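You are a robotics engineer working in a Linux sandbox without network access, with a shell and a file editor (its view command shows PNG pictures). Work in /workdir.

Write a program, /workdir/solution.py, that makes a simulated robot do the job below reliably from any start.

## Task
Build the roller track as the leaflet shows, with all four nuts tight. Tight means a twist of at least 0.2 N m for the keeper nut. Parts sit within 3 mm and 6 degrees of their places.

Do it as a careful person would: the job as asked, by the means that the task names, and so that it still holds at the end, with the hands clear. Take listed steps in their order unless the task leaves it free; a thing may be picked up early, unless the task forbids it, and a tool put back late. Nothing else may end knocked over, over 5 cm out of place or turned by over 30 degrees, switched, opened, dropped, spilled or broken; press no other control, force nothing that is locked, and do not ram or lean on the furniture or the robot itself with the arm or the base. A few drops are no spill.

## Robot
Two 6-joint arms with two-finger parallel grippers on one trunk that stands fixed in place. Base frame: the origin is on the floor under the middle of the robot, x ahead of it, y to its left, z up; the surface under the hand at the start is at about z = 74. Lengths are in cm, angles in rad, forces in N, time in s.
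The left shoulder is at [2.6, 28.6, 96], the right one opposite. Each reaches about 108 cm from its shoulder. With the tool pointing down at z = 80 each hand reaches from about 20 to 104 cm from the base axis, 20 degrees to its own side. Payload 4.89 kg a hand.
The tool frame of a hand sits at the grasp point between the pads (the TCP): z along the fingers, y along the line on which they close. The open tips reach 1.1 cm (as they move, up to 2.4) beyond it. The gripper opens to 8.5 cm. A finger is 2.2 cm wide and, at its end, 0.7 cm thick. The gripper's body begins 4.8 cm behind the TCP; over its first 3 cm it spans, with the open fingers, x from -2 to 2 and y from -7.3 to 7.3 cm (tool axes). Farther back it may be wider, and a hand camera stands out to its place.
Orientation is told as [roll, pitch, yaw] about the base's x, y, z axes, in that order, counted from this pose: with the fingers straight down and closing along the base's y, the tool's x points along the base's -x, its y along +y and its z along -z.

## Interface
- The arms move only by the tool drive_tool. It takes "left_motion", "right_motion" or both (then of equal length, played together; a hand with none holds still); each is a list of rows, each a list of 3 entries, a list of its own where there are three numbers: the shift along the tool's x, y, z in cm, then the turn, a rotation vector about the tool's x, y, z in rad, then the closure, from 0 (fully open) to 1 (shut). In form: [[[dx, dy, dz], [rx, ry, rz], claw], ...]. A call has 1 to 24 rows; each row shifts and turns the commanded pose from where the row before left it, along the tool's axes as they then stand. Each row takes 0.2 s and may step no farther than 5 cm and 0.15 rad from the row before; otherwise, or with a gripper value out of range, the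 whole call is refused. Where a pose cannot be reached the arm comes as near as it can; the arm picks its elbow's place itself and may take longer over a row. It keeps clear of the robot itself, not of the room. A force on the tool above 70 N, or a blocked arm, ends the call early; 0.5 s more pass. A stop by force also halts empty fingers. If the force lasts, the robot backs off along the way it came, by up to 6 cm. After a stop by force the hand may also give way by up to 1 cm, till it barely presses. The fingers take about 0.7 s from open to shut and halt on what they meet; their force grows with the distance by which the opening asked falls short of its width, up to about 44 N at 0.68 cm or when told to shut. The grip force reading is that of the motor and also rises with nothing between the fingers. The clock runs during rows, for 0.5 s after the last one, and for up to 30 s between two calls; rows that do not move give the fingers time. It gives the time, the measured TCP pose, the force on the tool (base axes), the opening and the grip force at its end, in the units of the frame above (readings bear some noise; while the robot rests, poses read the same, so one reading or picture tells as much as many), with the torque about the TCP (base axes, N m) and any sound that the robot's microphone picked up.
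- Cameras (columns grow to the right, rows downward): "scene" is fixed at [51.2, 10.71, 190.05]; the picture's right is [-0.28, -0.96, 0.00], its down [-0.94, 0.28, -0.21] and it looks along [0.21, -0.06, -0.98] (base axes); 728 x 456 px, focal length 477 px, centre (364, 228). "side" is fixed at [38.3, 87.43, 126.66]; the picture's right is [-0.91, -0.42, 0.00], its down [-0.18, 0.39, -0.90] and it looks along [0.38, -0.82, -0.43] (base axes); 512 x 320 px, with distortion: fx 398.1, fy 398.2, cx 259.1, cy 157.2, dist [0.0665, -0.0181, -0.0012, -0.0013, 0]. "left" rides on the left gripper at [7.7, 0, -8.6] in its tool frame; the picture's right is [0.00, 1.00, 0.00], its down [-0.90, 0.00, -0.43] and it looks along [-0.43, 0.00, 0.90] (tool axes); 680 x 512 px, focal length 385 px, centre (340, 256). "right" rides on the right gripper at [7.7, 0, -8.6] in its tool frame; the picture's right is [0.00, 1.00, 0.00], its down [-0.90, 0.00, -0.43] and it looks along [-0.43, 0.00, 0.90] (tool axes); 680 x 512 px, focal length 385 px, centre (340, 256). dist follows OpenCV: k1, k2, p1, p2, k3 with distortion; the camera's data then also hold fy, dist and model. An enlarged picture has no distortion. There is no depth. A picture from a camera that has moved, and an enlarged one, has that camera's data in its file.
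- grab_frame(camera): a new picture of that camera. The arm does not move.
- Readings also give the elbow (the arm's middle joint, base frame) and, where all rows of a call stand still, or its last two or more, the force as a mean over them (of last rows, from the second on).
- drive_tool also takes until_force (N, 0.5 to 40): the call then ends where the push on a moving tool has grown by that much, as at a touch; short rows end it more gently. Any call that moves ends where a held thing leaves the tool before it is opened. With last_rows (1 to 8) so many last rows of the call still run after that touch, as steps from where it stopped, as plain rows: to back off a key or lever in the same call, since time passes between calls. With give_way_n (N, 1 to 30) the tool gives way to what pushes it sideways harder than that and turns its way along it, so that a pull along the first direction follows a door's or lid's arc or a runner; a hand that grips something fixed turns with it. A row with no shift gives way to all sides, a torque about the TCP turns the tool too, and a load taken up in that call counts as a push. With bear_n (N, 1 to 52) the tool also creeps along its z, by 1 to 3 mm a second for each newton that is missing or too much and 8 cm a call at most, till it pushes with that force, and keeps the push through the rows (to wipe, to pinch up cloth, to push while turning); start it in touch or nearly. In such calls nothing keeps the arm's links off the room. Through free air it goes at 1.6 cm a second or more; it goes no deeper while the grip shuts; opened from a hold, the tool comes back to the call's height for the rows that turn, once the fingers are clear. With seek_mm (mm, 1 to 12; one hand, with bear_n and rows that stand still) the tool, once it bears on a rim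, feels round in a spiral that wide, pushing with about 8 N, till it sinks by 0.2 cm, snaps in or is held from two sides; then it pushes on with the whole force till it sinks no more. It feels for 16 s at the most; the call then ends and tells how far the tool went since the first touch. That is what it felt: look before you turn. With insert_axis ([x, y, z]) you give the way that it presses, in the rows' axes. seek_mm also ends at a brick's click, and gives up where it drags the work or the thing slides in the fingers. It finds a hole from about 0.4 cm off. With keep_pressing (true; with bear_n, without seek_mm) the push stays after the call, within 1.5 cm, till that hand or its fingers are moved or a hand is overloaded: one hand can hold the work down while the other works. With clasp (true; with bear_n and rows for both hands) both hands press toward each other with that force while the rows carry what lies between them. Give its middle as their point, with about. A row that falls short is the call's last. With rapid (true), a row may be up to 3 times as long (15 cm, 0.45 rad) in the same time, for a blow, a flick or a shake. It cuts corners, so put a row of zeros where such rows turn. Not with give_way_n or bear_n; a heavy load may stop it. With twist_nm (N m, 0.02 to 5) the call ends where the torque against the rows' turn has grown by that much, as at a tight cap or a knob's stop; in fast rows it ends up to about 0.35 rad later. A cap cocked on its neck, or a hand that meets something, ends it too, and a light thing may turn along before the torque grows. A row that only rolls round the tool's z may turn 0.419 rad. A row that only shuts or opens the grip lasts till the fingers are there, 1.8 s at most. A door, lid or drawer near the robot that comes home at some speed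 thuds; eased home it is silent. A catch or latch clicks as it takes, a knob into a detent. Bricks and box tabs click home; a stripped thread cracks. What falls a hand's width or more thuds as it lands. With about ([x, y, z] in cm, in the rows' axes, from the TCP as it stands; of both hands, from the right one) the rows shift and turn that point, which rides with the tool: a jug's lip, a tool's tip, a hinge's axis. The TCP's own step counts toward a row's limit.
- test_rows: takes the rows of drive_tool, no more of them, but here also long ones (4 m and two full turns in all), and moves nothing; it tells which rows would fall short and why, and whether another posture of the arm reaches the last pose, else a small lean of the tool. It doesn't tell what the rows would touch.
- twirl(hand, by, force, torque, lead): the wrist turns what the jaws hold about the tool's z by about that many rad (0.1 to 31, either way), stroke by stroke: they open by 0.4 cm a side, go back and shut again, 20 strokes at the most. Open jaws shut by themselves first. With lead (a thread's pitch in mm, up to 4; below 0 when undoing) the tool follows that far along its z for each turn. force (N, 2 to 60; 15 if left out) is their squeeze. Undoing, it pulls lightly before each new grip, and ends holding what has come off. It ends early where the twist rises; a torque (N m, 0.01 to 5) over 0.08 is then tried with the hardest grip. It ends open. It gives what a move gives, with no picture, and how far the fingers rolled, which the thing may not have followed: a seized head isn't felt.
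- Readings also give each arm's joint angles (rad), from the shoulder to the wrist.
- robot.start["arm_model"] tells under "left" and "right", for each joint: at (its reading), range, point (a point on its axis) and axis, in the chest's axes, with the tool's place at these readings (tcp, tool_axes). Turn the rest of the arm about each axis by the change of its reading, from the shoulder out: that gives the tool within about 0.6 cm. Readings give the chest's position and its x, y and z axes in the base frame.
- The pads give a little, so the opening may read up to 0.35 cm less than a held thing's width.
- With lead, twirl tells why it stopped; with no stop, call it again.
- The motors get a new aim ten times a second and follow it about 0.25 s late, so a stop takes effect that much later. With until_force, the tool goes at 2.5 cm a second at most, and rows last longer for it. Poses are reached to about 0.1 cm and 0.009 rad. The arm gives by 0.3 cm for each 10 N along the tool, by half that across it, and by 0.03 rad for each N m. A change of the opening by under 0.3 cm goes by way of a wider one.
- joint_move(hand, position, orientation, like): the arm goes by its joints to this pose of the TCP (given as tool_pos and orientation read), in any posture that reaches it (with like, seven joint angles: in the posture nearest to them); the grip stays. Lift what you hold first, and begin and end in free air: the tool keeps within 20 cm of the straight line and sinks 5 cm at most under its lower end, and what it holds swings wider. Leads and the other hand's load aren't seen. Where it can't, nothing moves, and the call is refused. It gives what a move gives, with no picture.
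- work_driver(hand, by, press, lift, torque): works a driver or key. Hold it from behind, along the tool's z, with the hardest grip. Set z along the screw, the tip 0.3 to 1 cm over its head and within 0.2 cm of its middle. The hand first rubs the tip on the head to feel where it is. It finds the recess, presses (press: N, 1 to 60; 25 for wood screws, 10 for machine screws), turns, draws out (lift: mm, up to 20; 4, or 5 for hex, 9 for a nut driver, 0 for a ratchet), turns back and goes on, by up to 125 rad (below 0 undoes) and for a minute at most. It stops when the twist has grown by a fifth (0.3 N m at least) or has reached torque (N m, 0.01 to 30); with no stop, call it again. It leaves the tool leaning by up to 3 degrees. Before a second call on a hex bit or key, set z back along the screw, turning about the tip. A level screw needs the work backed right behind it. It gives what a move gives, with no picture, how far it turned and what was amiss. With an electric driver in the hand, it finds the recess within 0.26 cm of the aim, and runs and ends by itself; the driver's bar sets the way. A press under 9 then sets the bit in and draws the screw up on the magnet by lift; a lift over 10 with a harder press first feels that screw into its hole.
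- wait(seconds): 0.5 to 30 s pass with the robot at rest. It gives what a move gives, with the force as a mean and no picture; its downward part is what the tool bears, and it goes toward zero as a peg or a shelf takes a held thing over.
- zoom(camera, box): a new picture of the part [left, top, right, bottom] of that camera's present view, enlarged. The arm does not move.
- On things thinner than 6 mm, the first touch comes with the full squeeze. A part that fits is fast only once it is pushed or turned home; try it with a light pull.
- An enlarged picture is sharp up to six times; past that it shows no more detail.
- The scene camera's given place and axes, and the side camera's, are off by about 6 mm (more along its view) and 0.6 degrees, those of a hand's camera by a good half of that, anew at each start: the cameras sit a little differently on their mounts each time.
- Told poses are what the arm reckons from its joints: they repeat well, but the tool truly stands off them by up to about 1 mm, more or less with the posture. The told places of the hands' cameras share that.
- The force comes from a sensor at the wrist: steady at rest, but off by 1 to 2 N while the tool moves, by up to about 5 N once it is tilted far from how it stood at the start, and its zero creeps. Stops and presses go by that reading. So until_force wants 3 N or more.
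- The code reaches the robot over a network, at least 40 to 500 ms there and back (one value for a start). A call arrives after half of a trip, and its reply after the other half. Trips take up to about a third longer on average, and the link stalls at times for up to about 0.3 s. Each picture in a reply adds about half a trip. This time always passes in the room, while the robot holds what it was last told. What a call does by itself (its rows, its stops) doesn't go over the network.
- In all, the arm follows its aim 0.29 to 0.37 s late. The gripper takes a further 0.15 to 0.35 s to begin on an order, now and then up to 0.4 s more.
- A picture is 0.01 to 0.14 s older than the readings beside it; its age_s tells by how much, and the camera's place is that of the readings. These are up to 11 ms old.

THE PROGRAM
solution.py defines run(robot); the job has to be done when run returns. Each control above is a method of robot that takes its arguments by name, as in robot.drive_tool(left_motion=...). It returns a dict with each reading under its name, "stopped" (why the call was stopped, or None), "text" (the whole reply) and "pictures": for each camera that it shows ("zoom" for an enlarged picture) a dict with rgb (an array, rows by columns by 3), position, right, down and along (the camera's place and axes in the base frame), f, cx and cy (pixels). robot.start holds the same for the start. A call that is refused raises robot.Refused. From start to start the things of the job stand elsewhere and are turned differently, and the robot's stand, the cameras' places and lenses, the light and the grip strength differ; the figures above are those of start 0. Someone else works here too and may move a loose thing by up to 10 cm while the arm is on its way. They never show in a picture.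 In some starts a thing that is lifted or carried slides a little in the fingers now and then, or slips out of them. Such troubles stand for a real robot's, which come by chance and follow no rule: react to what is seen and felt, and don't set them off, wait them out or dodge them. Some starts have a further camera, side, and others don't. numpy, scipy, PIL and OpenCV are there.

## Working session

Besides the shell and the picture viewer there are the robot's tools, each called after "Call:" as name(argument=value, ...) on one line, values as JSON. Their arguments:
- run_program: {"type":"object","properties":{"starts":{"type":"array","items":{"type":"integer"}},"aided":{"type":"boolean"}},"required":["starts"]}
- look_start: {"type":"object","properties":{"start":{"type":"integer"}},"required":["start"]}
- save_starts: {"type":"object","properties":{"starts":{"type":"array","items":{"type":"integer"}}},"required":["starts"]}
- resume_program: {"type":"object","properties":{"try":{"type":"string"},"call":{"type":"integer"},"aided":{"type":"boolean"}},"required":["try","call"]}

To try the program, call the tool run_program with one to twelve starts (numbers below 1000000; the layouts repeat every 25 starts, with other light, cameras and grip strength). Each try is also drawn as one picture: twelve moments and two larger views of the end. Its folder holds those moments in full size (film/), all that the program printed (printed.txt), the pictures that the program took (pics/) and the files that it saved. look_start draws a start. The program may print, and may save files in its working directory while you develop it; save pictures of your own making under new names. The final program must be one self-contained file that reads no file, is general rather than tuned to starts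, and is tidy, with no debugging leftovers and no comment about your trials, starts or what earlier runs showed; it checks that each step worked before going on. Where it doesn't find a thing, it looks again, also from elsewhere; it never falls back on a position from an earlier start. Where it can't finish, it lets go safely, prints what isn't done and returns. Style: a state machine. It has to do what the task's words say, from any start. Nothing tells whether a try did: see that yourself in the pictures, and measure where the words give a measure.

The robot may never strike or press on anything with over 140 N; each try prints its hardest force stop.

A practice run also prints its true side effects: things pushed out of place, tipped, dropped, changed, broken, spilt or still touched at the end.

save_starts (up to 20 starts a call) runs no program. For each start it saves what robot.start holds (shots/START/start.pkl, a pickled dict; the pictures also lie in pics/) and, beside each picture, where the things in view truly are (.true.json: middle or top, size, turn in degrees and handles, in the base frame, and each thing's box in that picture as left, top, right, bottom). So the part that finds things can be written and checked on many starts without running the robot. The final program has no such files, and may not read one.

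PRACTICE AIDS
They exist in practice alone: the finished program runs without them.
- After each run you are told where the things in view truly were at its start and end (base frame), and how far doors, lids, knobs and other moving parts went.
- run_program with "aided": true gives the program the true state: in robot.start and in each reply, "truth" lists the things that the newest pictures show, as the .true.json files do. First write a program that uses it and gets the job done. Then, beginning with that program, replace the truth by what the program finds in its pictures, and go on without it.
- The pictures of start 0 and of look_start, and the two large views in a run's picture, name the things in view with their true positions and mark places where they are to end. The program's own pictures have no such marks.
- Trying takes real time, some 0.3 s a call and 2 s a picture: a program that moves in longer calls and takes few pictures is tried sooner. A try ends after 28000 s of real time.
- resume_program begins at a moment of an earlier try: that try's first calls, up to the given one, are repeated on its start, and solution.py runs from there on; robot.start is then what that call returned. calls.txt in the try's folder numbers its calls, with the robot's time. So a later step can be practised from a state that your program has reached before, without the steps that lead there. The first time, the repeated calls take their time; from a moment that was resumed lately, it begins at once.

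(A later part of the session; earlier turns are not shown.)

```bash
cd /workdir; cat src/d_find.py src/e_arm.py src/f_world.py
```

```text
# ----------------------------------------------------------------------------------------------
# Finding things by colour and outline.
# ----------------------------------------------------------------------------------------------

def best(tries):
    """Of tuples that begin with a score, the one with the highest."""
    return max(tries, key=lambda entry: entry[0])


def ramp(value, low, high):
    return np.clip((value - low) / (high - low), 0, 1)


def raw_tints(sight):
    r, g, b = cv2.split(np.log(cv2.GaussianBlur(sight.rgb.astype(np.float32), (0, 0), 1.0) + 8))
    return np.stack([r - b, g - (r + b) / 2, (r + g + b) / 3])


def table_tint(sight):
    """The tint of the table top, which is the bluest thing in view."""
    few = raw_tints(sight)[:, ::6, ::6].reshape(3, -1)
    few = few[:, few[2] > np.percentile(few[2], 25)]
    return np.median(few[:, few[0] < np.percentile(few[0], 3) + 0.12], 1)


def tints(sight):
    """Warmth, greenness and brightness of each pixel, as log ratios to the table top."""
    return raw_tints(sight) - (sight.arm.tint if sight.arm else table_tint(sight))[:, None, None]


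def guess_plate(sight):
    """The likeliest place of a grey slab of the plate's size amid table top: (score, pose)."""
    warm, _, bright = tints(sight)
    bare = ramp(warm, 0.25, 0.12) * ramp(bright, -1.0, -0.7)
    grey = ramp(warm, 0.12, 0.25) * ramp(warm, 1.0, 0.8) * ramp(bright, 0.3, 0.0)
    shifts = grid(125, 1.0).reshape(251, 251, 3)
    tries = []
    for yaw in np.radians(np.arange(-90, 90, 4)):
        places = shifts @ rot(yaw * Z).T + (TABLE_HEIGHT + 1) * Z
        pixels = sight.project(places)
        inside, outside = (sample(m, pixels) * sight.frames(pixels) for m in (grey, bare))
        border = (cv2.blur(outside, (47, 25)) * 47 * 25 - cv2.blur(outside, (41, 19)) * 41 * 19) / 396
        scores = cv2.blur(inside - outside, (37, 15)) * border
        k = np.unravel_index(scores.argmax(), scores.shape)
        tries.append((scores[k], pose(places[k] - Z, rot(yaw * Z))))
    return best(tries)


def match_plate(sight, guess, slack):
    """The plate's pose near a guess, from its edges, and the share of them that show."""
    tries = [lock_on(PLATE, guess @ turn(a * Z), [sight], grid(slack, 0.4)) for a in np.arange(-3, 4) * 0.02]
    T = fit(PLATE, best(tries)[1], [sight], (1, 1, 0.3, 1e-3, 1e-3, 0.05), 0.6)
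    return T, support(PLATE, T, [sight], within=0.12)


def find_leaflet(sights, plate):
    """The pose of the leaflet's stand behind the plate: white just inside its border, and not outside."""
    middle = np.array([7.5, 0, 13.2])
    inner, outer = (middle + (LEAFLET.points - middle) * k for k in (0.95, 1.06))
    shifts = np.array([(x, y, 0) for x in np.arange(8, 28, 0.7) for y in np.arange(-20, 20, 0.7)]) @ plate[:3, :3].T
    turned = [plate @ turn(yaw * Z) for yaw in np.radians(np.arange(-24, 25, 3))]
    sights = [sight for sight in sights if sight.frames(sight.project(apply(plate, middle + 15 * X + grid(15, 5)))).any()]
    scores = np.zeros((len(turned), len(shifts)))
    for sight in sights:
        warm, _, bright = tints(sight)
        white = ramp(warm, 0.2, 0.35) * ramp(bright, 0.0, 0.3)
        for row, T in zip(scores, turned):
            a, b = (sight.project(apply(T, border[::3]) + shifts[:, None]) for border in (inner, outer))
            row += ((sample(white, a) - sample(white, b)) * sight.frames(a) * sight.frames(b)).sum(1)
    i, j = np.unravel_index(scores.argmax(), scores.shape)
    return fit(LEAFLET, shifted(turned[i], shifts[j]), sights, (1, 1, 1e-3, 1e-4, 1e-4, 0.05), 0.8)


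def find_fingers(sight):
    """The camera's place on its hand, roughly, from where the open fingers show."""
    right, down, along = sight.camera[:3, :3].T
    tries = [lock_on(FINGER_EDGES, shifted(sight.tool, depth * along), [sight.bare()], grid(0.9, 0.08, right, down))
             for depth in np.arange(-1.2, 1.3, 0.15)]
    return inv(best(tries)[1]) @ sight.camera


def calibrate(sights, plate, others):
    """Fits the plate's pose and the cameras' places on the hands to all the pictures at once.

    Each picture's hand may stand a little off its reading. Returns the plate's pose."""
    arms = sorted({sight.arm for sight in sights}, key=lambda arm: arm.side)
    spread = np.r_[1, 1, 0.5, 2e-4, 2e-4, 0.03, np.tile([0.5] * 3 + [0.01] * 3, len(arms)),
                   np.tile([0.04] * 3 + [6e-4] * 3, len(sights))]
    state = np.zeros(len(spread))
    mounts = {arm: arm.mount for arm in arms}
    plate = pose(plate[:3, 3], swing(plate[:3, 2], Z) @ plate[:3, :3])
    for slack in (0.5, 0.3, 0.2, 0.1, 0.06, None):
        T = plate @ twist(state[:6])
        terms = []
        for k, sight in enumerate(sights):
            mount, stand = (slice(6 * i + 6, 6 * i + 12) for i in (arms.index(sight.arm), len(arms) + k))
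            sight.arm.mount = twist(state[mount]) @ mounts[sight.arm]
            tool = sight.tool @ twist(state[stand])
            sight.camera = tool @ sight.arm.mount
            if slack is None:
                continue
            fingers = sight.bare().outline(FINGER_EDGES, tool)
            for is_plate, (points, pixels, normals) in enumerate((fingers, sight.outline(PLATE, T, others, 400))):
                if len(points) > 20:
                    leverage = np.zeros((len(points), len(state)))
                    leverage[:, mount] = -sight.leverage(points, normals, tool)
                    leverage[:, stand] = is_plate * leverage[:, mount]
                    leverage[:, :6] = is_plate * sight.leverage(points, normals, T)
                    reach = max(2.0, slack * (1 if is_plate else 0.4) * sight.scale(points.mean(0)))
                    terms.append((leverage, *sight.steps(pixels, normals, reach), np.full(len(points), reach)))
        if terms:
            state += settle(*map(np.concatenate, zip(*terms)), 1 / spread ** 2, state)
    return T


# ----------------------------------------------------------------------------------------------
# The arms.
# ----------------------------------------------------------------------------------------------

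UPPER_ARM, FOREARM, WRIST_ASIDE, WRIST_AHEAD, WRIST_TO_TCP = 42.5, 39.2, 13.4, 10.0, 24.2
LONGEST_SPAN, SHORTEST_SPAN, MOST_ROLL = 81.45, 28.0, 2.95
ARM_GAP = 22.0  # the least distance between the middle lines of the two arms
TOUCH = 5.0  # N


def heading(T):
    """The tool's yaw, and the rotation vector that tilts it from upright."""
    tilt = swing(-Z, T[:3, 2])
    level = tilt.T @ T[:3, :3] @ DOWN
    return math.atan2(level[1, 0], level[0, 0]), rotvec(tilt)


def line(A, B, step=4.0, extra_turns=0):
    """Poses from A (left out) to B, each within a row's limits of the one before."""
    (yaw_a, tilt_a), (yaw_b, tilt_b) = heading(A), heading(B)
    spin = (yaw_b - yaw_a + np.pi) % (2 * np.pi) - np.pi + 2 * np.pi * extra_turns
    shift = B[:3, 3] - A[:3, 3]
    count = max(1, math.ceil(max(norm(shift) / step, math.hypot(1.1 * spin, norm(tilt_b - tilt_a)) / 0.135)))
    return [pose(A[:3, 3] + s * shift, rot(tilt_a + s * (tilt_b - tilt_a)) @ rot((yaw_a + s * spin) * Z) @ DOWN)
            for s in np.arange(1, count + 1) / count]


class Arm:
    """One arm: its reach, its commanded pose, and the true place of the camera on its hand."""

    def __init__(self, robot, readings, side):
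        self.robot, self.readings, self.side = robot, readings, side
        self.outward = 1 if side == "left" else -1
        self.base = np.add(readings["chest position"], readings["arm_model"][side]["point"][0])
        self.mount = MOUNT
        self.tint = None
        self.aim = self.tool
        self.claw = 0.0
        self.home = None
        self.keep_off = np.zeros((0, 3))

    def reading(self, name):
        return np.array(self.readings[f"{self.side}_{name}"], float)

    @property
    def tool(self):
        roll, pitch, yaw = self.reading("orientation")
        return pose(self.reading("tool_pos"), rot(yaw * Z) @ rot(pitch * Y) @ rot(roll * X) @ DOWN)

    @property
    def opening(self):
        return float(self.reading("opening"))

    def posture(self, T):
        """For an array of tool poses: the reach to spare, the wrist's roll, and points along the arm."""
        along = T[:, :3, 2]
        wrist = T[:, :3, 3] - WRIST_TO_TCP * along - self.base
        pan = np.arctan2(wrist[:, 1], wrist[:, 0])
        pan += self.outward * np.arcsin(WRIST_ASIDE / np.maximum(norm(wrist[:, :2]), WRIST_ASIDE))
        ahead = np.stack([np.cos(pan), np.sin(pan), 0 * pan], 1)
        aside = np.cross(Z, ahead)
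        link = unit(np.cross(along, aside))
        inner = wrist - WRIST_AHEAD * link
        outer = inner + self.outward * WRIST_ASIDE * aside
        span = norm(outer)
        rise = np.arctan2(outer[:, 2], (outer * ahead).sum(1)) + np.arccos(
            np.clip((UPPER_ARM ** 2 + span ** 2 - FOREARM ** 2) / (2 * UPPER_ARM * span), -1, 1))
        elbow = UPPER_ARM * (np.cos(rise)[:, None] * ahead + np.sin(rise)[:, None] * Z)
        roll = np.arctan2((np.cross(T[:, :3, 0], link) * along).sum(1), -(link * T[:, :3, 0]).sum(1))
        joints = np.stack([wrist, inner, *[outer + s * (elbow - outer) for s in np.linspace(0, 1, 6)]], 1)
        return np.minimum(LONGEST_SPAN - span, span - SHORTEST_SPAN), roll, joints + self.base

    def reaches(self, T, spare=0.0):
        left, roll, _ = self.posture(T)
        return (left >= spare) & (abs(roll) < MOST_ROLL)

    def within_reach(self, T):
        """An array of poses, with those that are too far drawn in towards the arm's base."""
        inward = unit((self.base - T[:, :3, 3]) * (1, 1, 0))
        for _ in range(3):
            far = norm(self.base - T[:, :3, 3]) > 65
            T = shifted(T, inward * (far * np.maximum(-self.posture(T)[0], 0))[:, None])
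        return T

    def take_in(self, reply, disturbed):
        """Notes a reply. Rows add up in the robot, so the aim is kept here and eased towards the readings."""
        self.readings.update(reply)
        miss = inv(self.aim) @ self.tool
        if disturbed or reply["stopped"] or norm(miss[:3, 3]) > 0.6 or angle_between(self.aim, self.tool) > 0.05:
            self.aim = self.tool
        else:
            self.aim = self.aim @ twist(0.25 * np.r_[miss[:3, 3], rotvec(miss)])

    def drive(self, poses, **options):
        """Drives through the poses; tells whether it got to the end."""
        for first in range(0, len(poses), 24):
            rows = []
            for T in poses[first:first + 24]:
                step, self.aim = inv(self.aim) @ T, T
                rows.append([step[:3, 3].tolist(), rotvec(step).tolist(), self.claw])
            self.take_in(self.robot.drive_tool(**{self.side + "_motion": rows}, **options), "bear_n" in options)
            if self.readings["stopped"] or norm(self.tool[:3, 3] - T[:3, 3]) > 1.5:
                return False
        return True

    def go(self, T, step=2.0, **options):
        return self.drive(line(self.aim, T, step), **options)

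    def shift(self, vector, step=2.0, **options):
        return self.go(shifted(self.aim, vector), step, **options)

    def home_in(self, T, tolerance, point=(0, 0, 0)):
        """Corrects the aim till the readings put the tool, and a point that rides on it, at a pose."""
        points = np.array([(0, 0, 2), point])
        for gain in (0.8, 0.6, 0.5):
            if norm((apply(T, points) - apply(self.tool, points)) * (1, 1, 0.3)).max() < tolerance:
                break
            miss = inv(self.tool) @ T
            self.go(self.aim @ twist(gain * np.r_[miss[:3, 3], rotvec(miss)]), 1.0, until_force=TOUCH)

    def aim_fingers(self, opening):
        self.claw = float(np.clip(1 - opening / FULL_OPENING, 0, 1))

    def set_fingers(self, opening):
        self.aim_fingers(opening)
        self.drive([self.aim])

    def look(self):
        picture = self.robot.grab_frame(camera=self.side)["pictures"][self.side]
        return Sight(picture, self.tool @ self.mount, [(hand_shape(round(self.opening, 1)), self.tool)], self)


# ----------------------------------------------------------------------------------------------
# What is where, and how to move a hand among it.
# ----------------------------------------------------------------------------------------------

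class Part:
    def __init__(self, kind, T):
        self.kind, self.pose = kind, T
        self.seat = None  # the seat that it is done with
        self.stud = None  # the seat of a nut that is on its stud, but isn't known to be tight
        self.failures = 0

    @property
    def place(self):
        return self.pose[:3, 3]

    @property
    def body(self):
        return self.kind.shape, self.pose


class Relief:
    """The heights of things on the table, as maps in which they are grown sideways by several margins."""

    CELL, STEP = 0.1, 0.01
    CORNER = np.array([-32, -72])
    SIZE = np.array([780, 1440])
    MARGINS = (0.15, 0.4, 0.9)
    BALL = 6.3 * unit(np.array([v for v in itertools.product((-1, 0, 1), (-1, 0, 1), (-1, 0)) if any(v)], float))

    def __init__(self, plate, bodies):
        self.back = inv(plate)
        hulls = [apply(self.back @ T, hull) for shape, T in bodies for hull in shape.hulls]
        self.maps = np.zeros((len(self.MARGINS), *self.SIZE), np.int16)
        for hull in sorted(hulls, key=lambda h: h[:, 2].max()):
            outline = cv2.convexHull(np.round((hull[:, :2] - self.CORNER) / self.CELL)[:, ::-1].astype(np.int32))
            top = round(hull[:, 2].max() / self.STEP)
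            for heights, margin in zip(self.maps, self.MARGINS):
                cv2.fillConvexPoly(heights, outline, top)
                cv2.polylines(heights, [outline], True, top, round(2 * margin / self.CELL))

    def headroom(self, points, margins=slice(None)):
        """How far points are above the relief."""
        points = points @ self.back[:3, :3].T + self.back[:3, 3]
        cells = np.clip(np.round((points[..., :2] - self.CORNER) / self.CELL), 0, self.SIZE - 1).astype(int)
        return points[..., 2] - self.STEP * self.maps[margins, cells[..., 0], cells[..., 1]]

    def grade(self, points, above=0.07):
        """For each set of points, how many of the margins it keeps, all the way up from there."""
        flat = (points @ self.back[:2, :3].T + self.back[:2, 3])[..., None, :]
        walled = ((flat > ROOM[:, 0]) & (flat < ROOM[:, 1])).all(-1).any((-1, -2))
        return (self.headroom(points) > above).all(-1).sum(0) * ~walled

    def lay(self, kind, T):
        """Where a part comes to lie if it is lowered from a pose; a long one may end up leaning."""
        length = unit(T[:3, kind.half.argmax()] * (1, 1, 0))
        offsets = kind.skin @ T[:3, :3].T
        along = offsets @ length
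        narrowed = offsets * (0.5, 0.5, 1) + 0.45 * along[:, None] * length
        slopes = np.linspace(-0.4, 0.4, 41) if kind.is_long else np.zeros(1)
        falls = (self.headroom(T[:3, 3] + narrowed, 0) + slopes[:, None] * along).min(1)
        k = (falls - 0.5 * abs(slopes)).argmax()
        return pose(T[:3, 3] - falls[k] * Z, rot(np.cross(length, Z) * math.atan(slopes[k])) @ T[:3, :3])

    def has_room(self, arm, T):
        """At which of an array of tool poses the arm's links are clear of things, walls and the other arm."""
        joints = arm.posture(T)[2]
        skin = (joints[:, :, None] + self.BALL).reshape(len(T), -1, 3)
        return (self.grade(skin) > 0) & (norm(joints[:, :, None] - arm.keep_off) > ARM_GAP).all((1, 2))

    def grade_arm(self, arm, T, points, above=0.07):
        """The grade of the hand's points at an array of poses, but nought where the arm has no room."""
        return self.grade(apply(T, points), above) * self.has_room(arm, T)


class World:
    def __init__(self):
        self.plate = None
        self.leaflet = None
        self.parts = []

    def fixtures(self):
        return [(PLATE, self.plate), (WOOD, self.plate), (LEAFLET, self.leaflet)]

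    def bodies(self, without=()):
        return self.fixtures() + [part.body for part in self.parts if part not in without]

    def relief(self, without=()):
        return Relief(self.plate, self.bodies(without))

    def height(self, points):
        return points[..., 2] - self.plate[2, 3]

    def loose(self, kind=None):
        return [part for part in self.parts if part.seat is None and kind in (None, part.kind)]

    def seat_pose(self, kind, seat):
        return self.plate @ kind.seats[seat]

    def free_seats(self, kind):
        return [k for k in range(len(kind.seats)) if not any(p.kind is kind and p.seat == k for p in self.parts)]

    def missing(self, kind):
        return len(kind.seats) - sum(part.kind is kind for part in self.parts)

    @staticmethod
    def are_near(a, b, gap):
        return a.kind.shape.distance(apply(inv(a.pose) @ b.pose, b.kind.skin)).min() < gap


CRUISE = 9.8  # the least height over the table of anything that travels


def route(world, arm, goal, load=None):
    """Poses that take the hand up and across to above the goal without touching anything, or None."""
    points = hand_points(round(max(arm.opening, FULL_OPENING * (1 - arm.claw)), 1))
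    if load is not None:
        points = np.vstack([points, load])
    relief = world.relief()
    ends = np.array([arm.aim, goal])
    lifts = np.maximum(CRUISE - world.height(apply(ends, points)).min(1), 0)
    start, end = arm.within_reach(shifted(ends, lifts[:, None] * Z))
    rise = [*line(arm.aim, start, 2.5), start] if lifts[0] > 0.3 else []
    start = start if rise else arm.aim
    for aside, up in ((0, 0), (0, 1.5), (4, 1), (8, 2), (14, 3), (22, 5), (8, 12), (30, 12)):
        detour = up * Z - aside * world.plate[:3, 0]
        for extra_turns in (0, 1, -1):
            across = line(start, shifted(start, detour)) if up else []
            across += line(shifted(start, detour), shifted(end, detour), 4.2, extra_turns)
            across += line(shifted(end, detour), end) if up else []
            across = arm.within_reach(np.array([start, *across]))
            spare, roll, _ = arm.posture(across)
            if abs(np.diff(roll)).max() < 1 and spare.min() > -0.1:
                between = np.array([T for A, B in zip(across, across[1:]) for T in line(A, B, 1.5)])
                if relief.grade_arm(arm, between, points, 0.5).min() >= 2:
                    return [*rise, *across[1:], end]
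    return None


def choose_homes(world, arms):
    """Gives each arm a resting place as far out to its side as the room allows."""
    relief = world.relief()
    for arm in arms:
        turns = [rot(arm.outward * angle * Z) for angle in np.radians(np.arange(40, -25, -5))]
        homes = np.array([pose(arm.base + R @ (38, 0, 14), R @ DOWN) for R in turns])
        arm.home = homes[(relief.grade_arm(arm, homes, hand_points(FULL_OPENING) * (1.3, 1.3, 1)) > 2).argmax()]
    for arm, other in zip(arms, arms[::-1]):
        arm.keep_off = np.vstack([other.posture(other.home[None])[2][0], apply(other.home, [(0, 0, 0), (0, 0, -12)])])


def viewpoints(world, arms, target, distance, direction):
    """Hands and tool poses whose camera looks at the target about along a direction, the best first."""
    relief = world.relief()
    turns = np.array([turn(yaw * Z) @ turn(-tilt * Y) @ pose(rotation=DOWN)
                      for yaw in np.radians(np.arange(0, 360, 15)) for tilt in np.radians((-12, 0, 10, 20, 30, 42))])
    options = []
    for rank, arm in enumerate(arms):
        rays = (turns @ arm.mount)[:, :3, :3] @ unit(np.array([0, -0.1, 1]))
        T = shifted(turns, target - distance * rays - (turns @ arm.mount)[:, :3, 3])
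        spare, roll, _ = arm.posture(T)
        good = (spare > 0) & (abs(roll) < 2.6) & (relief.grade_arm(arm, T, hand_points(FULL_OPENING), 2.5) > 2)
        cost = 4 * norm(rays - unit(direction)) + 0.3 * abs(roll - arm.posture(arm.aim[None])[1]) + 1.2 * rank
        options += [(cost[k], arm, T[k]) for k in np.flatnonzero(good)]
    return [option[1:] for option in sorted(options, key=lambda option: option[0])]
```

```bash
cd /workdir; cat src/g_spot.py src/h_plan.py
```

```text
# ----------------------------------------------------------------------------------------------
# Finding the loose parts: colour proposes, edges decide.
# ----------------------------------------------------------------------------------------------

SEARCH_CELL = 0.25
SURE, FAIR, LIKELY = 0.68, 0.56, 0.48  # levels of credibility
IN_PLACE = 0.27  # how far a part may seem to be off its seat


def colours(world, sight):
    """For each kind, how well each pixel suits it."""
    if sight.colours is None:
        warm, green, bright = tints(sight)
        hue = green / np.maximum(warm, 0.3)
        grey = ramp(warm, 0.08, 0.2) * ramp(warm, 0.7, 0.55)
        plate = np.float32(sight.cover([(PLATE, world.plate)], 2))
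        contrast = bright - (np.median(bright[plate > 0]) if plate.any() else 0)
        off_plate = 1 - np.maximum(plate, np.float32(0.5) * sight.cover([(LEAFLET, world.leaflet)]))
        maps = {BLOCK: ramp(warm, 0.55, 0.9) * ramp(hue, 0.06, 0.13) * ramp(hue, 0.37, 0.29),
                BAR: ramp(warm, 0.7, 1.2) * ramp(hue, 0.2, 0.28),
                STOP: ramp(warm, 1.0, 1.3) * ramp(hue, 0.15, 0.09),
                ROLLER: grey * (off_plate + plate * ramp(contrast, 0.0, 0.25)),
                GUIDE: grey * (off_plate * ramp(bright, -0.8, -0.2) + plate * ramp(contrast, 0.05, 0.4)),
                NUT: grey * (off_plate * ramp(bright, 0.2, -0.1) + plate * ramp(contrast, -0.05, -0.3))}
        sight.colours = {kind: (255 * suits).astype(np.uint8) for kind, suits in maps.items()}
    return sight.colours


def footprint(kind, T):
    """A filter that responds to the part's outline from above, filled, amid something else."""
    flat = kind.skin @ T[:2, :3].T / SEARCH_CELL
    half = math.ceil(abs(flat).max()) + 4
    inside = np.zeros((2 * half + 1,) * 2, np.uint8)
    for hull in kind.shape.hulls:
        corners = np.round(hull @ T[1::-1, :3].T / SEARCH_CELL + half).astype(np.int32)
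        cv2.fillConvexPoly(inside, cv2.convexHull(corners), 1)
    near, far = (cv2.dilate(inside, np.ones((k, k))) for k in (3, 7))
    return (inside / inside.sum() - 0.8 * (far - near) / (far - near).sum()).astype(np.float32)


def proposals(world, kind, sights, known, region):
    """Places in a region of the table where a kind's colour shows, best first, each with likely poses."""
    x, y = (np.arange(low, high, SEARCH_CELL) for low, high in region.T)
    cells = np.stack(np.meshgrid(x, y, [0], indexing="ij"), -1)[:, :, 0]
    ground = apply(world.plate, cells + 0.9 * Z * (abs(cells[..., :2]) < PLATE.high[:2]).all(-1, keepdims=True))
    unexplained = [1 - sight.cover(sight.blockers + [part.body for part in known], 2) for sight in sights]
    scores, lies, top = [], [], np.float32(0)
    for rank, rest in enumerate(kind.rests):
        points = ground + rest[:3, 3]
        votes, total = np.zeros(cells.shape[:2]), 1e-9
        for sight, free in zip(sights, unexplained):
            pixels = sight.project(points)
            weight = sight.frames(pixels) * sample(free, pixels) * unit(sight.eye - points)[..., 2] ** 6
            votes, total = votes + weight * sample(colours(world, sight)[kind], pixels) / 255, total + weight
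        votes = ((votes / total) ** 1.5).astype(np.float32)
        for yaw in kind.yaws(rest):
            lies.append((rank, turn(yaw * Z) @ rest))
            score = cv2.filter2D(votes, -1, footprint(kind, lies[-1][1]), borderType=cv2.BORDER_CONSTANT)
            scores.append(cv2.convertScaleAbs(np.maximum(score, 0), alpha=255))
            top = np.maximum(top, score)
    peaks = np.argwhere((top == cv2.dilate(top, np.ones((9, 9)))) & (top > 0.12))
    for i, j in sorted(peaks, key=lambda peak: -top[tuple(peak)]):
        here = np.array([score[i, j] for score in scores]) / 255
        fair = [k for k in np.argsort(-here) if here[k] > 0.55 * top[i, j]]
        yield [(lies[k][0], world.plate @ shifted(lies[k][1], cells[i, j])) for k in fair[:12 if kind.is_long else 72]]


def clearest(sights, kind, T, others, count):
    """The pictures that show most of a part."""
    points = apply(T, kind.skin[:30]) + 0.3 * Z
    shown = [(sight.sees(points, others).mean() ** 2 * sight.scale(T[:3, 3]) * unit(sight.eye - T[:3, 3])[2] ** 2, sight)
             for sight in sights]
    return [sight for merit, sight in sorted(shown, key=lambda entry: -entry[0])[:count] if merit > 1]


def refit(world, kind, T, sights, others, slack):
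    """A part's pose from its edges; one that lies flat on the table is kept so."""
    for rest in kind.rests:
        for flip in kind.flips:
            up = (rest @ flip)[2, :3]
            if kind.axis is not None and abs(up[kind.axis]) < 0.5:
                up = unit(T[2, :3] * (np.arange(3) != kind.axis))
            if T[2, :3] @ up > math.cos(0.015) and abs(world.height(T[:3, 3]) - rest[2, 3]) < 0.2:
                T = pose((*T[:2, 3], world.plate[2, 3] + rest[2, 3]), swing(T[:3, :3] @ up, Z) @ T[:3, :3])
                return fit(kind.shape, T, sights, (1, 1, 0.02, 1e-3, 1e-3, 0.2), slack, None, others)
    return fit(kind.shape, T, sights, (1, 1, 0.3, 0.05, 0.05, 0.2), slack, None, others)


def credibility(world, kind, T, sights, others):
    """How well a part at this pose explains the pictures, by edges and by colour, from 0 to 1."""
    suits = [np.zeros(1)]
    for sight in sights:
        points = apply(T, kind.skin[:300] * 0.85)
        suits.append(sample(colours(world, sight)[kind], sight.project(points[sight.sees(points, others)])) / 255)
    return support(kind.shape, T, sights, others, 0.07) * (0.5 + 0.5 * ramp(np.concatenate(suits).mean(), 0.1, 0.55))


def overlaps(kind, T, bodies):
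    points = apply(T, kind.skin[:400])
    return any((shape.distance(apply(inv(B), points)) < -0.25).mean() > 0.04 for shape, B in bodies)


def examine(world, kind, guesses, sights, known, relief):
    """The best pose of a part near some guesses, with its credibility."""
    others = world.fixtures() + [part.body for part in known]
    views = clearest(sights, kind, relief.lay(kind, guesses[0][1]), others, 3)
    shifts = grid(0.5 + 0.1 * kind.half.max(), 0.18) @ world.plate[:3, :3].T
    tries = [(*lock_on(kind.shape, relief.lay(kind, T), views[:2], shifts, others), rank, T) for rank, T in guesses]
    results = []
    for rank in {entry[2] for entry in tries}:
        _, locked, _, T = best([entry for entry in tries if entry[2] == rank])
        starts = [relief.lay(kind, pose(locked[:3, 3], T[:3, :3])), locked]
        if rank == guesses[0][0]:
            starts.append(relief.lay(kind, guesses[0][1]))
        for start in starts:
            T_fit = refit(world, kind, start, views, others, 0.3 + 0.03 * kind.half.max())
            merit = credibility(world, kind, T_fit, views, others) - 0.05 * (rank > 0)
            results.append((merit * (not overlaps(kind, T_fit, others)), T_fit))
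    return best(results)


def spot(world, kind, sights, wanted, region=TABLE_TOP, without=()):
    """Up to so many parts of a kind that the pictures show, other than the known ones."""
    known = [part for part in world.parts if part not in without]
    relief = Relief(world.plate, [body for body in world.bodies(without) if body[0] is not LEAFLET])
    found = []
    for guesses in itertools.islice(proposals(world, kind, sights, known, region), 2 * wanted + 6):
        if sum(merit > SURE for merit, _ in found) < wanted:
            found.append(examine(world, kind, guesses, sights, known, relief))
    parts = []
    for merit, T in sorted(found, key=lambda entry: -entry[0]):
        if merit > LIKELY and len(parts) < wanted and not overlaps(kind, T, [part.body for part in parts]):
            parts.append(Part(kind, T))
    return parts


def around(world, place, reach):
    """The region of the table about a place."""
    return np.clip(apply(inv(world.plate), place)[:2] + np.array([[-reach], [reach]]), *TABLE_TOP)


def realign(world, sight, others):
    """Corrects a picture's camera by the plate's edges in it. Returns where the plate stands by the arm's readings."""
    plate = fit(PLATE, world.plate, [sight], (0.2, 0.2, 0.1, 0.003, 0.003, 0.005), 0.25, None, others)
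    sight.camera = world.plate @ inv(plate) @ sight.camera
    sight.blockers = [(shape, world.plate @ inv(plate) @ T) for shape, T in sight.blockers]
    return plate


def showing(sights, kind, T, others, share):
    """The pictures that would show so much of a part."""
    return [sight for sight in sights if sight.sees(apply(T, kind.skin[:60]) + 0.3 * Z, others).mean() > share]


def examine_seat(world, kind, seat, sights, without=()):
    """The credibility and the pose of a part that is in a seat or on the way into it."""
    T, others = world.seat_pose(kind, seat), world.bodies(without)
    views = clearest(sights, kind, T, others, 2)
    starts = [T, lock_on(kind.shape, T, views, np.arange(0, kind.entry, 0.1)[:, None] * Z, others)[1]]
    fits = [fit(kind.shape, start, views, (0.04, 0.04, 0.1, 0.01, 0.01, 0.02), 0.15, None, others) for start in starts]
    return best([(credibility(world, kind, T, views, others) + bonus, T) for T, bonus in zip(fits, (0, -0.05))])


def is_seated(world, kind, seat, sights, without=()):
    merit, T = examine_seat(world, kind, seat, sights, without)
    return merit > FAIR and kind.apart(world.seat_pose(kind, seat), T)[0] < IN_PLACE


def recognise(world, part, sights):
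    """Finds a loose part again, where it was or near by; tells whether it did."""
    kind, others = part.kind, world.bodies([part])
    if part.stud is not None:
        merit, part.pose = examine_seat(world, kind, part.stud, sights, [part])
        return merit > FAIR
    views = clearest(sights, kind, part.pose, others, 3)
    tries = [refit(world, kind, part.pose, views, others, 0.35)]
    merits = [credibility(world, kind, tries[0], views, others) + 0.05]
    if merits[0] < SURE + 0.1:
        for found in spot(world, kind, sights, 1, around(world, part.place, 10 + kind.half.max()), [part]):
            tries.append(found.pose)
            merits.append(credibility(world, kind, found.pose, clearest(sights, kind, found.pose, others, 3), others))
    merit, part.pose = best(zip(merits, tries))
    return merit > LIKELY


def adopt(world, kind, sights):
    """Takes note of missing parts that turn out to be in or on a seat."""
    for seat in world.free_seats(kind):
        T = world.seat_pose(kind, seat)
        views = showing(sights, kind, T, world.bodies(), 0.4)
        if world.missing(kind) and views and not any(norm(part.place - T[:3, 3]) < 1.5 for part in world.loose(kind)):
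            merit, seen = examine_seat(world, kind, seat, views)
            if merit > SURE:
                part = Part(kind, seen)
                if kind is NUT:
                    part.stud = seat
                elif kind.apart(T, seen)[0] < IN_PLACE:
                    part.pose, part.seat = T, seat
                world.parts.append(part)


def review(world, sights, region):
    """Brings the loose parts in a region up to date with new pictures, and looks for the missing ones."""
    for part in world.loose():
        near = (abs(apply(inv(world.plate), part.place)[:2] - region.mean(0)) < np.diff(region, axis=0) / 2).all()
        views = showing(sights, part.kind, part.pose, world.bodies([part]), 0.7)
        if near and views and not recognise(world, part, views):
            world.parts.remove(part)
    for kind in (BAR, STOP, ROLLER, BLOCK, GUIDE, NUT):
        adopt(world, kind, sights)
        if world.missing(kind):
            world.parts += spot(world, kind, sights, world.missing(kind), region)


def fit_held(kind, hold, sight, others):
    """The pose of a part between the fingers, where it may have slid or turned, and its support."""
    expected, axes = sight.tool @ inv(hold), sight.tool[:3, :3]
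    steady = fit(kind.shape, expected, [sight], (0.2, 0.1, 0.05, 0.01, 0.01, 0.03), 0.2, axes, others)
    pads = shifted(sight.tool, 1.5 * axes[:, 2])
    tries = [lock_on(kind.shape, pads @ turn(angle * Y) @ inv(pads) @ expected, [sight],
                     grid(1.2, 0.1, axes[:, 0], axes[:, 2]), others) for angle in np.arange(-8, 9) * 0.05]
    starts = [steady] + [T for _, T in sorted(tries, key=lambda entry: -entry[0])[:2]]
    slid = [fit(kind.shape, T, [sight], (0.5, 0.1, 0.5, 0.02, 0.1, 0.03), 0.2, axes, others) for T in starts]
    return best([(support(kind.shape, T, [sight], others, 0.03) + 0.1 * (T is steady), T) for T in (steady, *slid)])


# ----------------------------------------------------------------------------------------------
# Choosing what to take, how to hold it and where to put it.
# ----------------------------------------------------------------------------------------------

PICK_SWEEP, RELEASE_SWEEP = 0.35, 0.3  # how far each finger stands off the part, at the least
HOVER = 0.35  # how far above its entry a part is lined up
NUT_TILT = 0.14  # how far the hand may tilt while it turns a nut
Move = collections.namedtuple("Move", "cost arm part width pick room goal seat")
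Grasps = collections.namedtuple("Grasps", "poses widths costs")
Holds = collections.namedtuple("Holds", "cost tool room")


def tilt_of(T):
    return np.arccos(np.clip(-T[..., 2, 2], -1, 1))


@functools.lru_cache(None)
def grasps(kind):
    """Ways to hold a kind of part, up to its likenesses, as tool poses in its frame."""
    pad = np.array([(x, 0, z) for x in np.arange(-1.05, 1.1, 0.1) for z in np.arange(-3.55, -0.1, 0.1)])
    length = np.eye(3)[kind.half.argmax()]
    steepest = 45 if kind.is_long else 90 if kind in (GUIDE, STOP) else 180
    angles = np.r_[-steepest:steepest + 1:7.5, (-5, -2.5, 2.5, 5) if kind is NUT else ()]
    found = []
    for pinch, angle in itertools.product(kind.pinches, np.radians(angles)):
        R = rot(angle * pinch) @ np.array([np.cross(pinch, -Z), pinch, -Z]).T
        width, face = 2 * kind.half @ pinch, (kind.shape.high @ pinch - 0.02) * Y
        for depth, offset in itertools.product(kind.depths, kind.offsets):
            tip = depth * R[:, 2] + offset * length
            contact = (pad + face) @ R.T + tip
            contact = contact[kind.shape.distance(contact) < 0.02]
            G = pose(tip - finger_tip(width) * R[:, 2], R)
            x, _, z = apply(inv(G), kind.skin).T
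            if len(contact) > 35 and not (z < -4.2 - 3 * ramp(abs(x), 2.5, 5)).any():
                lever = norm(contact.mean(0) * (1 - pinch))
                found.append((G, width, math.log(500 / len(contact)) + 0.25 * lever + 0.02 * lever ** 2))
    return Grasps(*[np.array(column) for column in zip(*found)])


def holds(relief, arm, kind, T, sweep, rise=1.5, among=slice(None), ways=None):
    """For each grasp, the best way for an arm to hold a part at T with it, and to lift it by so much."""
    poses, widths, _ = ways or grasps(kind)
    tools = kind.likenesses(T)[:, None] @ poses
    tilt, lean = tilt_of(tools), abs(tools[..., 2, 1])
    possible = np.zeros(tilt.shape, bool)
    possible[:, among] = True
    possible &= (tilt < 1.1) & (lean < 0.6)
    possible[possible] = arm.reaches(shifted(tools[possible], rise * Z), 0.2)
    spare, roll, _ = arm.posture(tools[possible])
    strain = np.where(possible, 2 * tilt + 2 * tilt ** 2 + 2 * lean, np.inf)
    strain[possible] += 0.05 * abs(roll) + ramp(abs(roll), 2.4, 3) + 0.4 * ramp(spare, 2.5, 0.5)
    every = np.arange(len(poses))
    found = Holds(np.full(len(poses), np.inf), tools[0].copy(), np.zeros(len(poses), int))
    for choice, width in itertools.product(strain.argsort(0), set(widths)):
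        k = every[(strain[choice, every] < found.cost) & (widths == width)]
        if len(k):
            room = relief.grade_arm(arm, tools[choice[k], k], hand_points(width, sweep))
            room *= relief.has_room(arm, arm.within_reach(shifted(tools[choice[k], k], (CRUISE + 1) * Z)))
            cost = strain[choice[k], k] + np.array([np.inf, 1.2, 0.3, 0])[room]
            better = cost < found.cost[k]
            k = k[better]
            found.cost[k], found.tool[k], found.room[k] = cost[better], tools[choice[k], k], room[better]
    return found


def cheapest(moves):
    return min((move for move in moves if move and np.isfinite(move.cost)), key=lambda move: move.cost, default=None)


def is_by_plate(points):
    return (abs(points[:, :2]) < PLATE.high[:2] + 4).all(1).any()


def gets_shut_in(world, arms, part):
    """Whether a part would be hard to pick up once the seats that may come before its own are filled."""
    if not is_by_plate(apply(inv(world.plate) @ part.pose, part.kind.skin)):
        return False
    built = [Part(kind, world.plate @ seat) for kind in KINDS[:KINDS.index(part.kind) + 1] for seat in kind.seats]
    relief = Relief(world.plate, world.fixtures() + [other.body for other in built if not world.are_near(part, other, 0.4)])
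    return all(holds(relief, arm, part.kind, part.pose, PICK_SWEEP).room.max() < 2 for arm in arms)


def remembered(method):
    """Makes a planner's method work out each answer only once."""
    def recall(self, *arguments):
        if (method, arguments) not in self.memory:
            self.memory[method, arguments] = method(self, *arguments)
        return self.memory[method, arguments]
    return recall


class Planner:
    """Plans the next move of a part of one kind, in the world as it stands, without some of its parts."""

    def __init__(self, world, arms, kind, without=()):
        self.world, self.arms, self.kind, self.without = world, arms, kind, list(without)
        self.grasps = grasps(kind)
        self.memory = {}

    @remembered
    def relief(self, part):
        return self.world.relief([part, *self.without])

    @remembered
    def picks(self, arm, part):
        """Holds of a part where it lies. Failures stir their costs, so that others get a turn."""
        relief = self.relief(part)
        found = holds(relief, arm, self.kind, part.pose, PICK_SWEEP)
        is_buried = relief.lay(self.kind, part.pose)[2, 3] > part.place[2] + 1.2 and any(
            other.place[2] > part.place[2] and self.world.are_near(part, other, 0.5)
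            for other in self.world.loose() if other not in [part, *self.without])
        stir = np.random.default_rng(part.failures).random(len(found.cost)) * 0.5 * part.failures
        return found._replace(cost=found.cost + stir + (np.inf if is_buried else 0))

    @remembered
    def puts(self, arm, seat):
        """Holds of a part in a seat, unless something lies over it."""
        world, kind = self.world, self.kind
        goal = world.seat_pose(kind, seat)
        found = holds(self.relief(None), arm, kind, goal, RELEASE_SWEEP, kind.entry + HOVER)
        loose = Relief(world.plate, [part.body for part in world.loose() if part not in self.without])
        extra = np.inf if loose.headroom(apply(goal, kind.skin), 1).min() < 0 else 0
        if kind is NUT:
            extra += np.where(tilt_of(found.tool) < NUT_TILT, 8 * tilt_of(found.tool), np.inf)
        return found._replace(cost=found.cost + extra)

    def move(self, arm, part, puts, seat, extra=0.0):
        """The best move that takes a part and ends in one of the given holds."""
        picks = self.picks(arm, part)
        cost = picks.cost + self.grasps.costs + puts.cost + extra
        k = cost.argmin()
        cost = cost[k] + 0.005 * norm(picks.tool[k, :3, 3] - puts.tool[k, :3, 3]) + 0.2 * self.arms.index(arm)
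        return Move(cost, arm, part, self.grasps.widths[k], picks.tool[k], picks.room[k], puts.tool[k], seat)

    def direct(self, parts, seats):
        """A move straight to a seat; the hardest seat comes first, while there is a choice of parts."""
        moves = [cheapest(self.move(arm, part, self.puts(arm, seat), seat) for arm in self.arms for part in parts)
                 for seat in seats]
        return max(filter(None, moves), key=lambda move: move.cost, default=None)

    def spots(self, part, towards, rest):
        """Some spots on the free table, the handiest first, each as a list of poses that rest there."""
        world, kind = self.world, self.kind
        cells = np.array([(x, y, 0) for x in np.arange(-21, 18, 3.0) for y in np.arange(-48, 49, 3.0)])
        places = apply(world.plate, cells)
        reach = np.array([norm((places - arm.base)[:, :2]) for arm in self.arms]).max(0)
        cost = 0.3 * norm(places - part.place) + norm(places - towards) + 3 * np.maximum(reach - 84, 0)
        yaws = (0,) if kind.is_upright_round(rest) else np.arange(4) * np.pi / 4
        ring = np.array([rot(angle * Z)[0] for angle in np.arange(12) * np.pi / 6])
        used = []
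        for k in np.argsort(cost):
            if len(used) < 24 and all(norm(cells[k] - cell) > 5 for cell in used):
                poses = []
                for T in [pose(cells[k], rot(yaw * Z)) @ rest for yaw in yaws]:
                    outline = apply(T, kind.skin[:100]) * (1, 1, 0)
                    rim = apply(world.plate, np.vstack([outline, *(outline + 3 * ring[:, None])]))
                    is_apart = outline[:, 0].min() > TABLE_TOP[0, 0] + 3 and not is_by_plate(outline)
                    if is_apart and self.relief(part).headroom(rim, 2).min() > -0.05:
                        poses.append(world.plate @ T)
                if poses:
                    used.append(cells[k])
                    yield poses

    def relay(self, part, seats, rest):
        """A move to a spot on the table, from where the part can go on to one of the seats, if any are given."""
        onward = [(arm, self.puts(arm, seat).cost + self.grasps.costs) for arm in self.arms for seat in seats]
        takers = {arm: np.isfinite(self.picks(arm, part).cost) for arm in self.arms}
        if not any(map(np.any, takers.values())) or (seats and not any(np.isfinite(c).any() for _, c in onward)):
            return None
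        towards = self.world.seat_pose(self.kind, seats[0])[:3, 3] if seats else part.place
        hold_at = functools.partial(holds, self.relief(part), kind=self.kind, sweep=PICK_SWEEP)
        moves = []
        for poses in self.spots(part, towards, rest):
            for T in poses:
                later = min([(cost + hold_at(arm, T=T, among=np.isfinite(cost)).cost).min() for arm, cost in onward],
                            default=0.0)
                if np.isfinite(later):
                    moves += [self.move(arm, part, hold_at(arm, T=T, among=among), None, later)
                              for arm, among in takers.items()]
            if sum(np.isfinite(move.cost) for move in moves) >= 4:
                break
        return cheapest(moves)

    def parking(self, move, hold):
        """A tool pose that rests a part on the free table, with the hold that the hand has on it; or None."""
        way = Grasps(hold[None], np.array([move.width]), np.zeros(1))
        for rest in self.kind.rests:
            for T in itertools.chain.from_iterable(self.spots(move.part, move.part.place, rest)):
                found = holds(self.relief(move.part), move.arm, self.kind, T, RELEASE_SWEEP, ways=way)
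                if np.isfinite(found.cost[0]):
                    return found.tool[0]
        return None


def candidate_moves(world, arms, kind):
    """Moves towards filling a kind's seats, or None for each way that is barred, in the order of preference."""
    parts, seats = world.loose(kind), world.free_seats(kind)
    for part in parts:
        if part.stud is not None:
            yield Planner(world, arms, kind, [part]).direct([part], [part.stud])
    parts = [part for part in parts if part.stud is None]
    planner = Planner(world, arms, kind)
    for part in world.loose():
        if part.stud is None and gets_shut_in(world, arms, part):
            yield planner.direct([part], seats) if part.kind is kind else None
            yield Planner(world, arms, part.kind).relay(part, [], part.kind.rests[0])
    yield planner.direct(parts, seats)
    for part in parts:
        yield planner.relay(part, seats, kind.rests[0])
    for part in parts:
        if len(kind.flips) < 3 and len(kind.rests) > 2 and part.pose[2, 2] < -0.3:
            yield planner.relay(part, [], kind.rests[1])
    sites = parts + [Part(kind, world.seat_pose(kind, seat)) for seat in seats]
    for other in sorted(world.loose(), key=lambda other: -other.place[2]):
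        if other.stud is None and any(site is not other and world.are_near(site, other, 4) for site in sites):
            for rest in other.kind.rests:
                yield Planner(world, arms, other.kind).relay(other, [], rest)


def plan(world, arms, kind):
    """The next move: freeing a part, to a seat, by way of the table, turning a part over, or clearing the way."""
    return next(filter(None, candidate_moves(world, arms, kind)), None)
```

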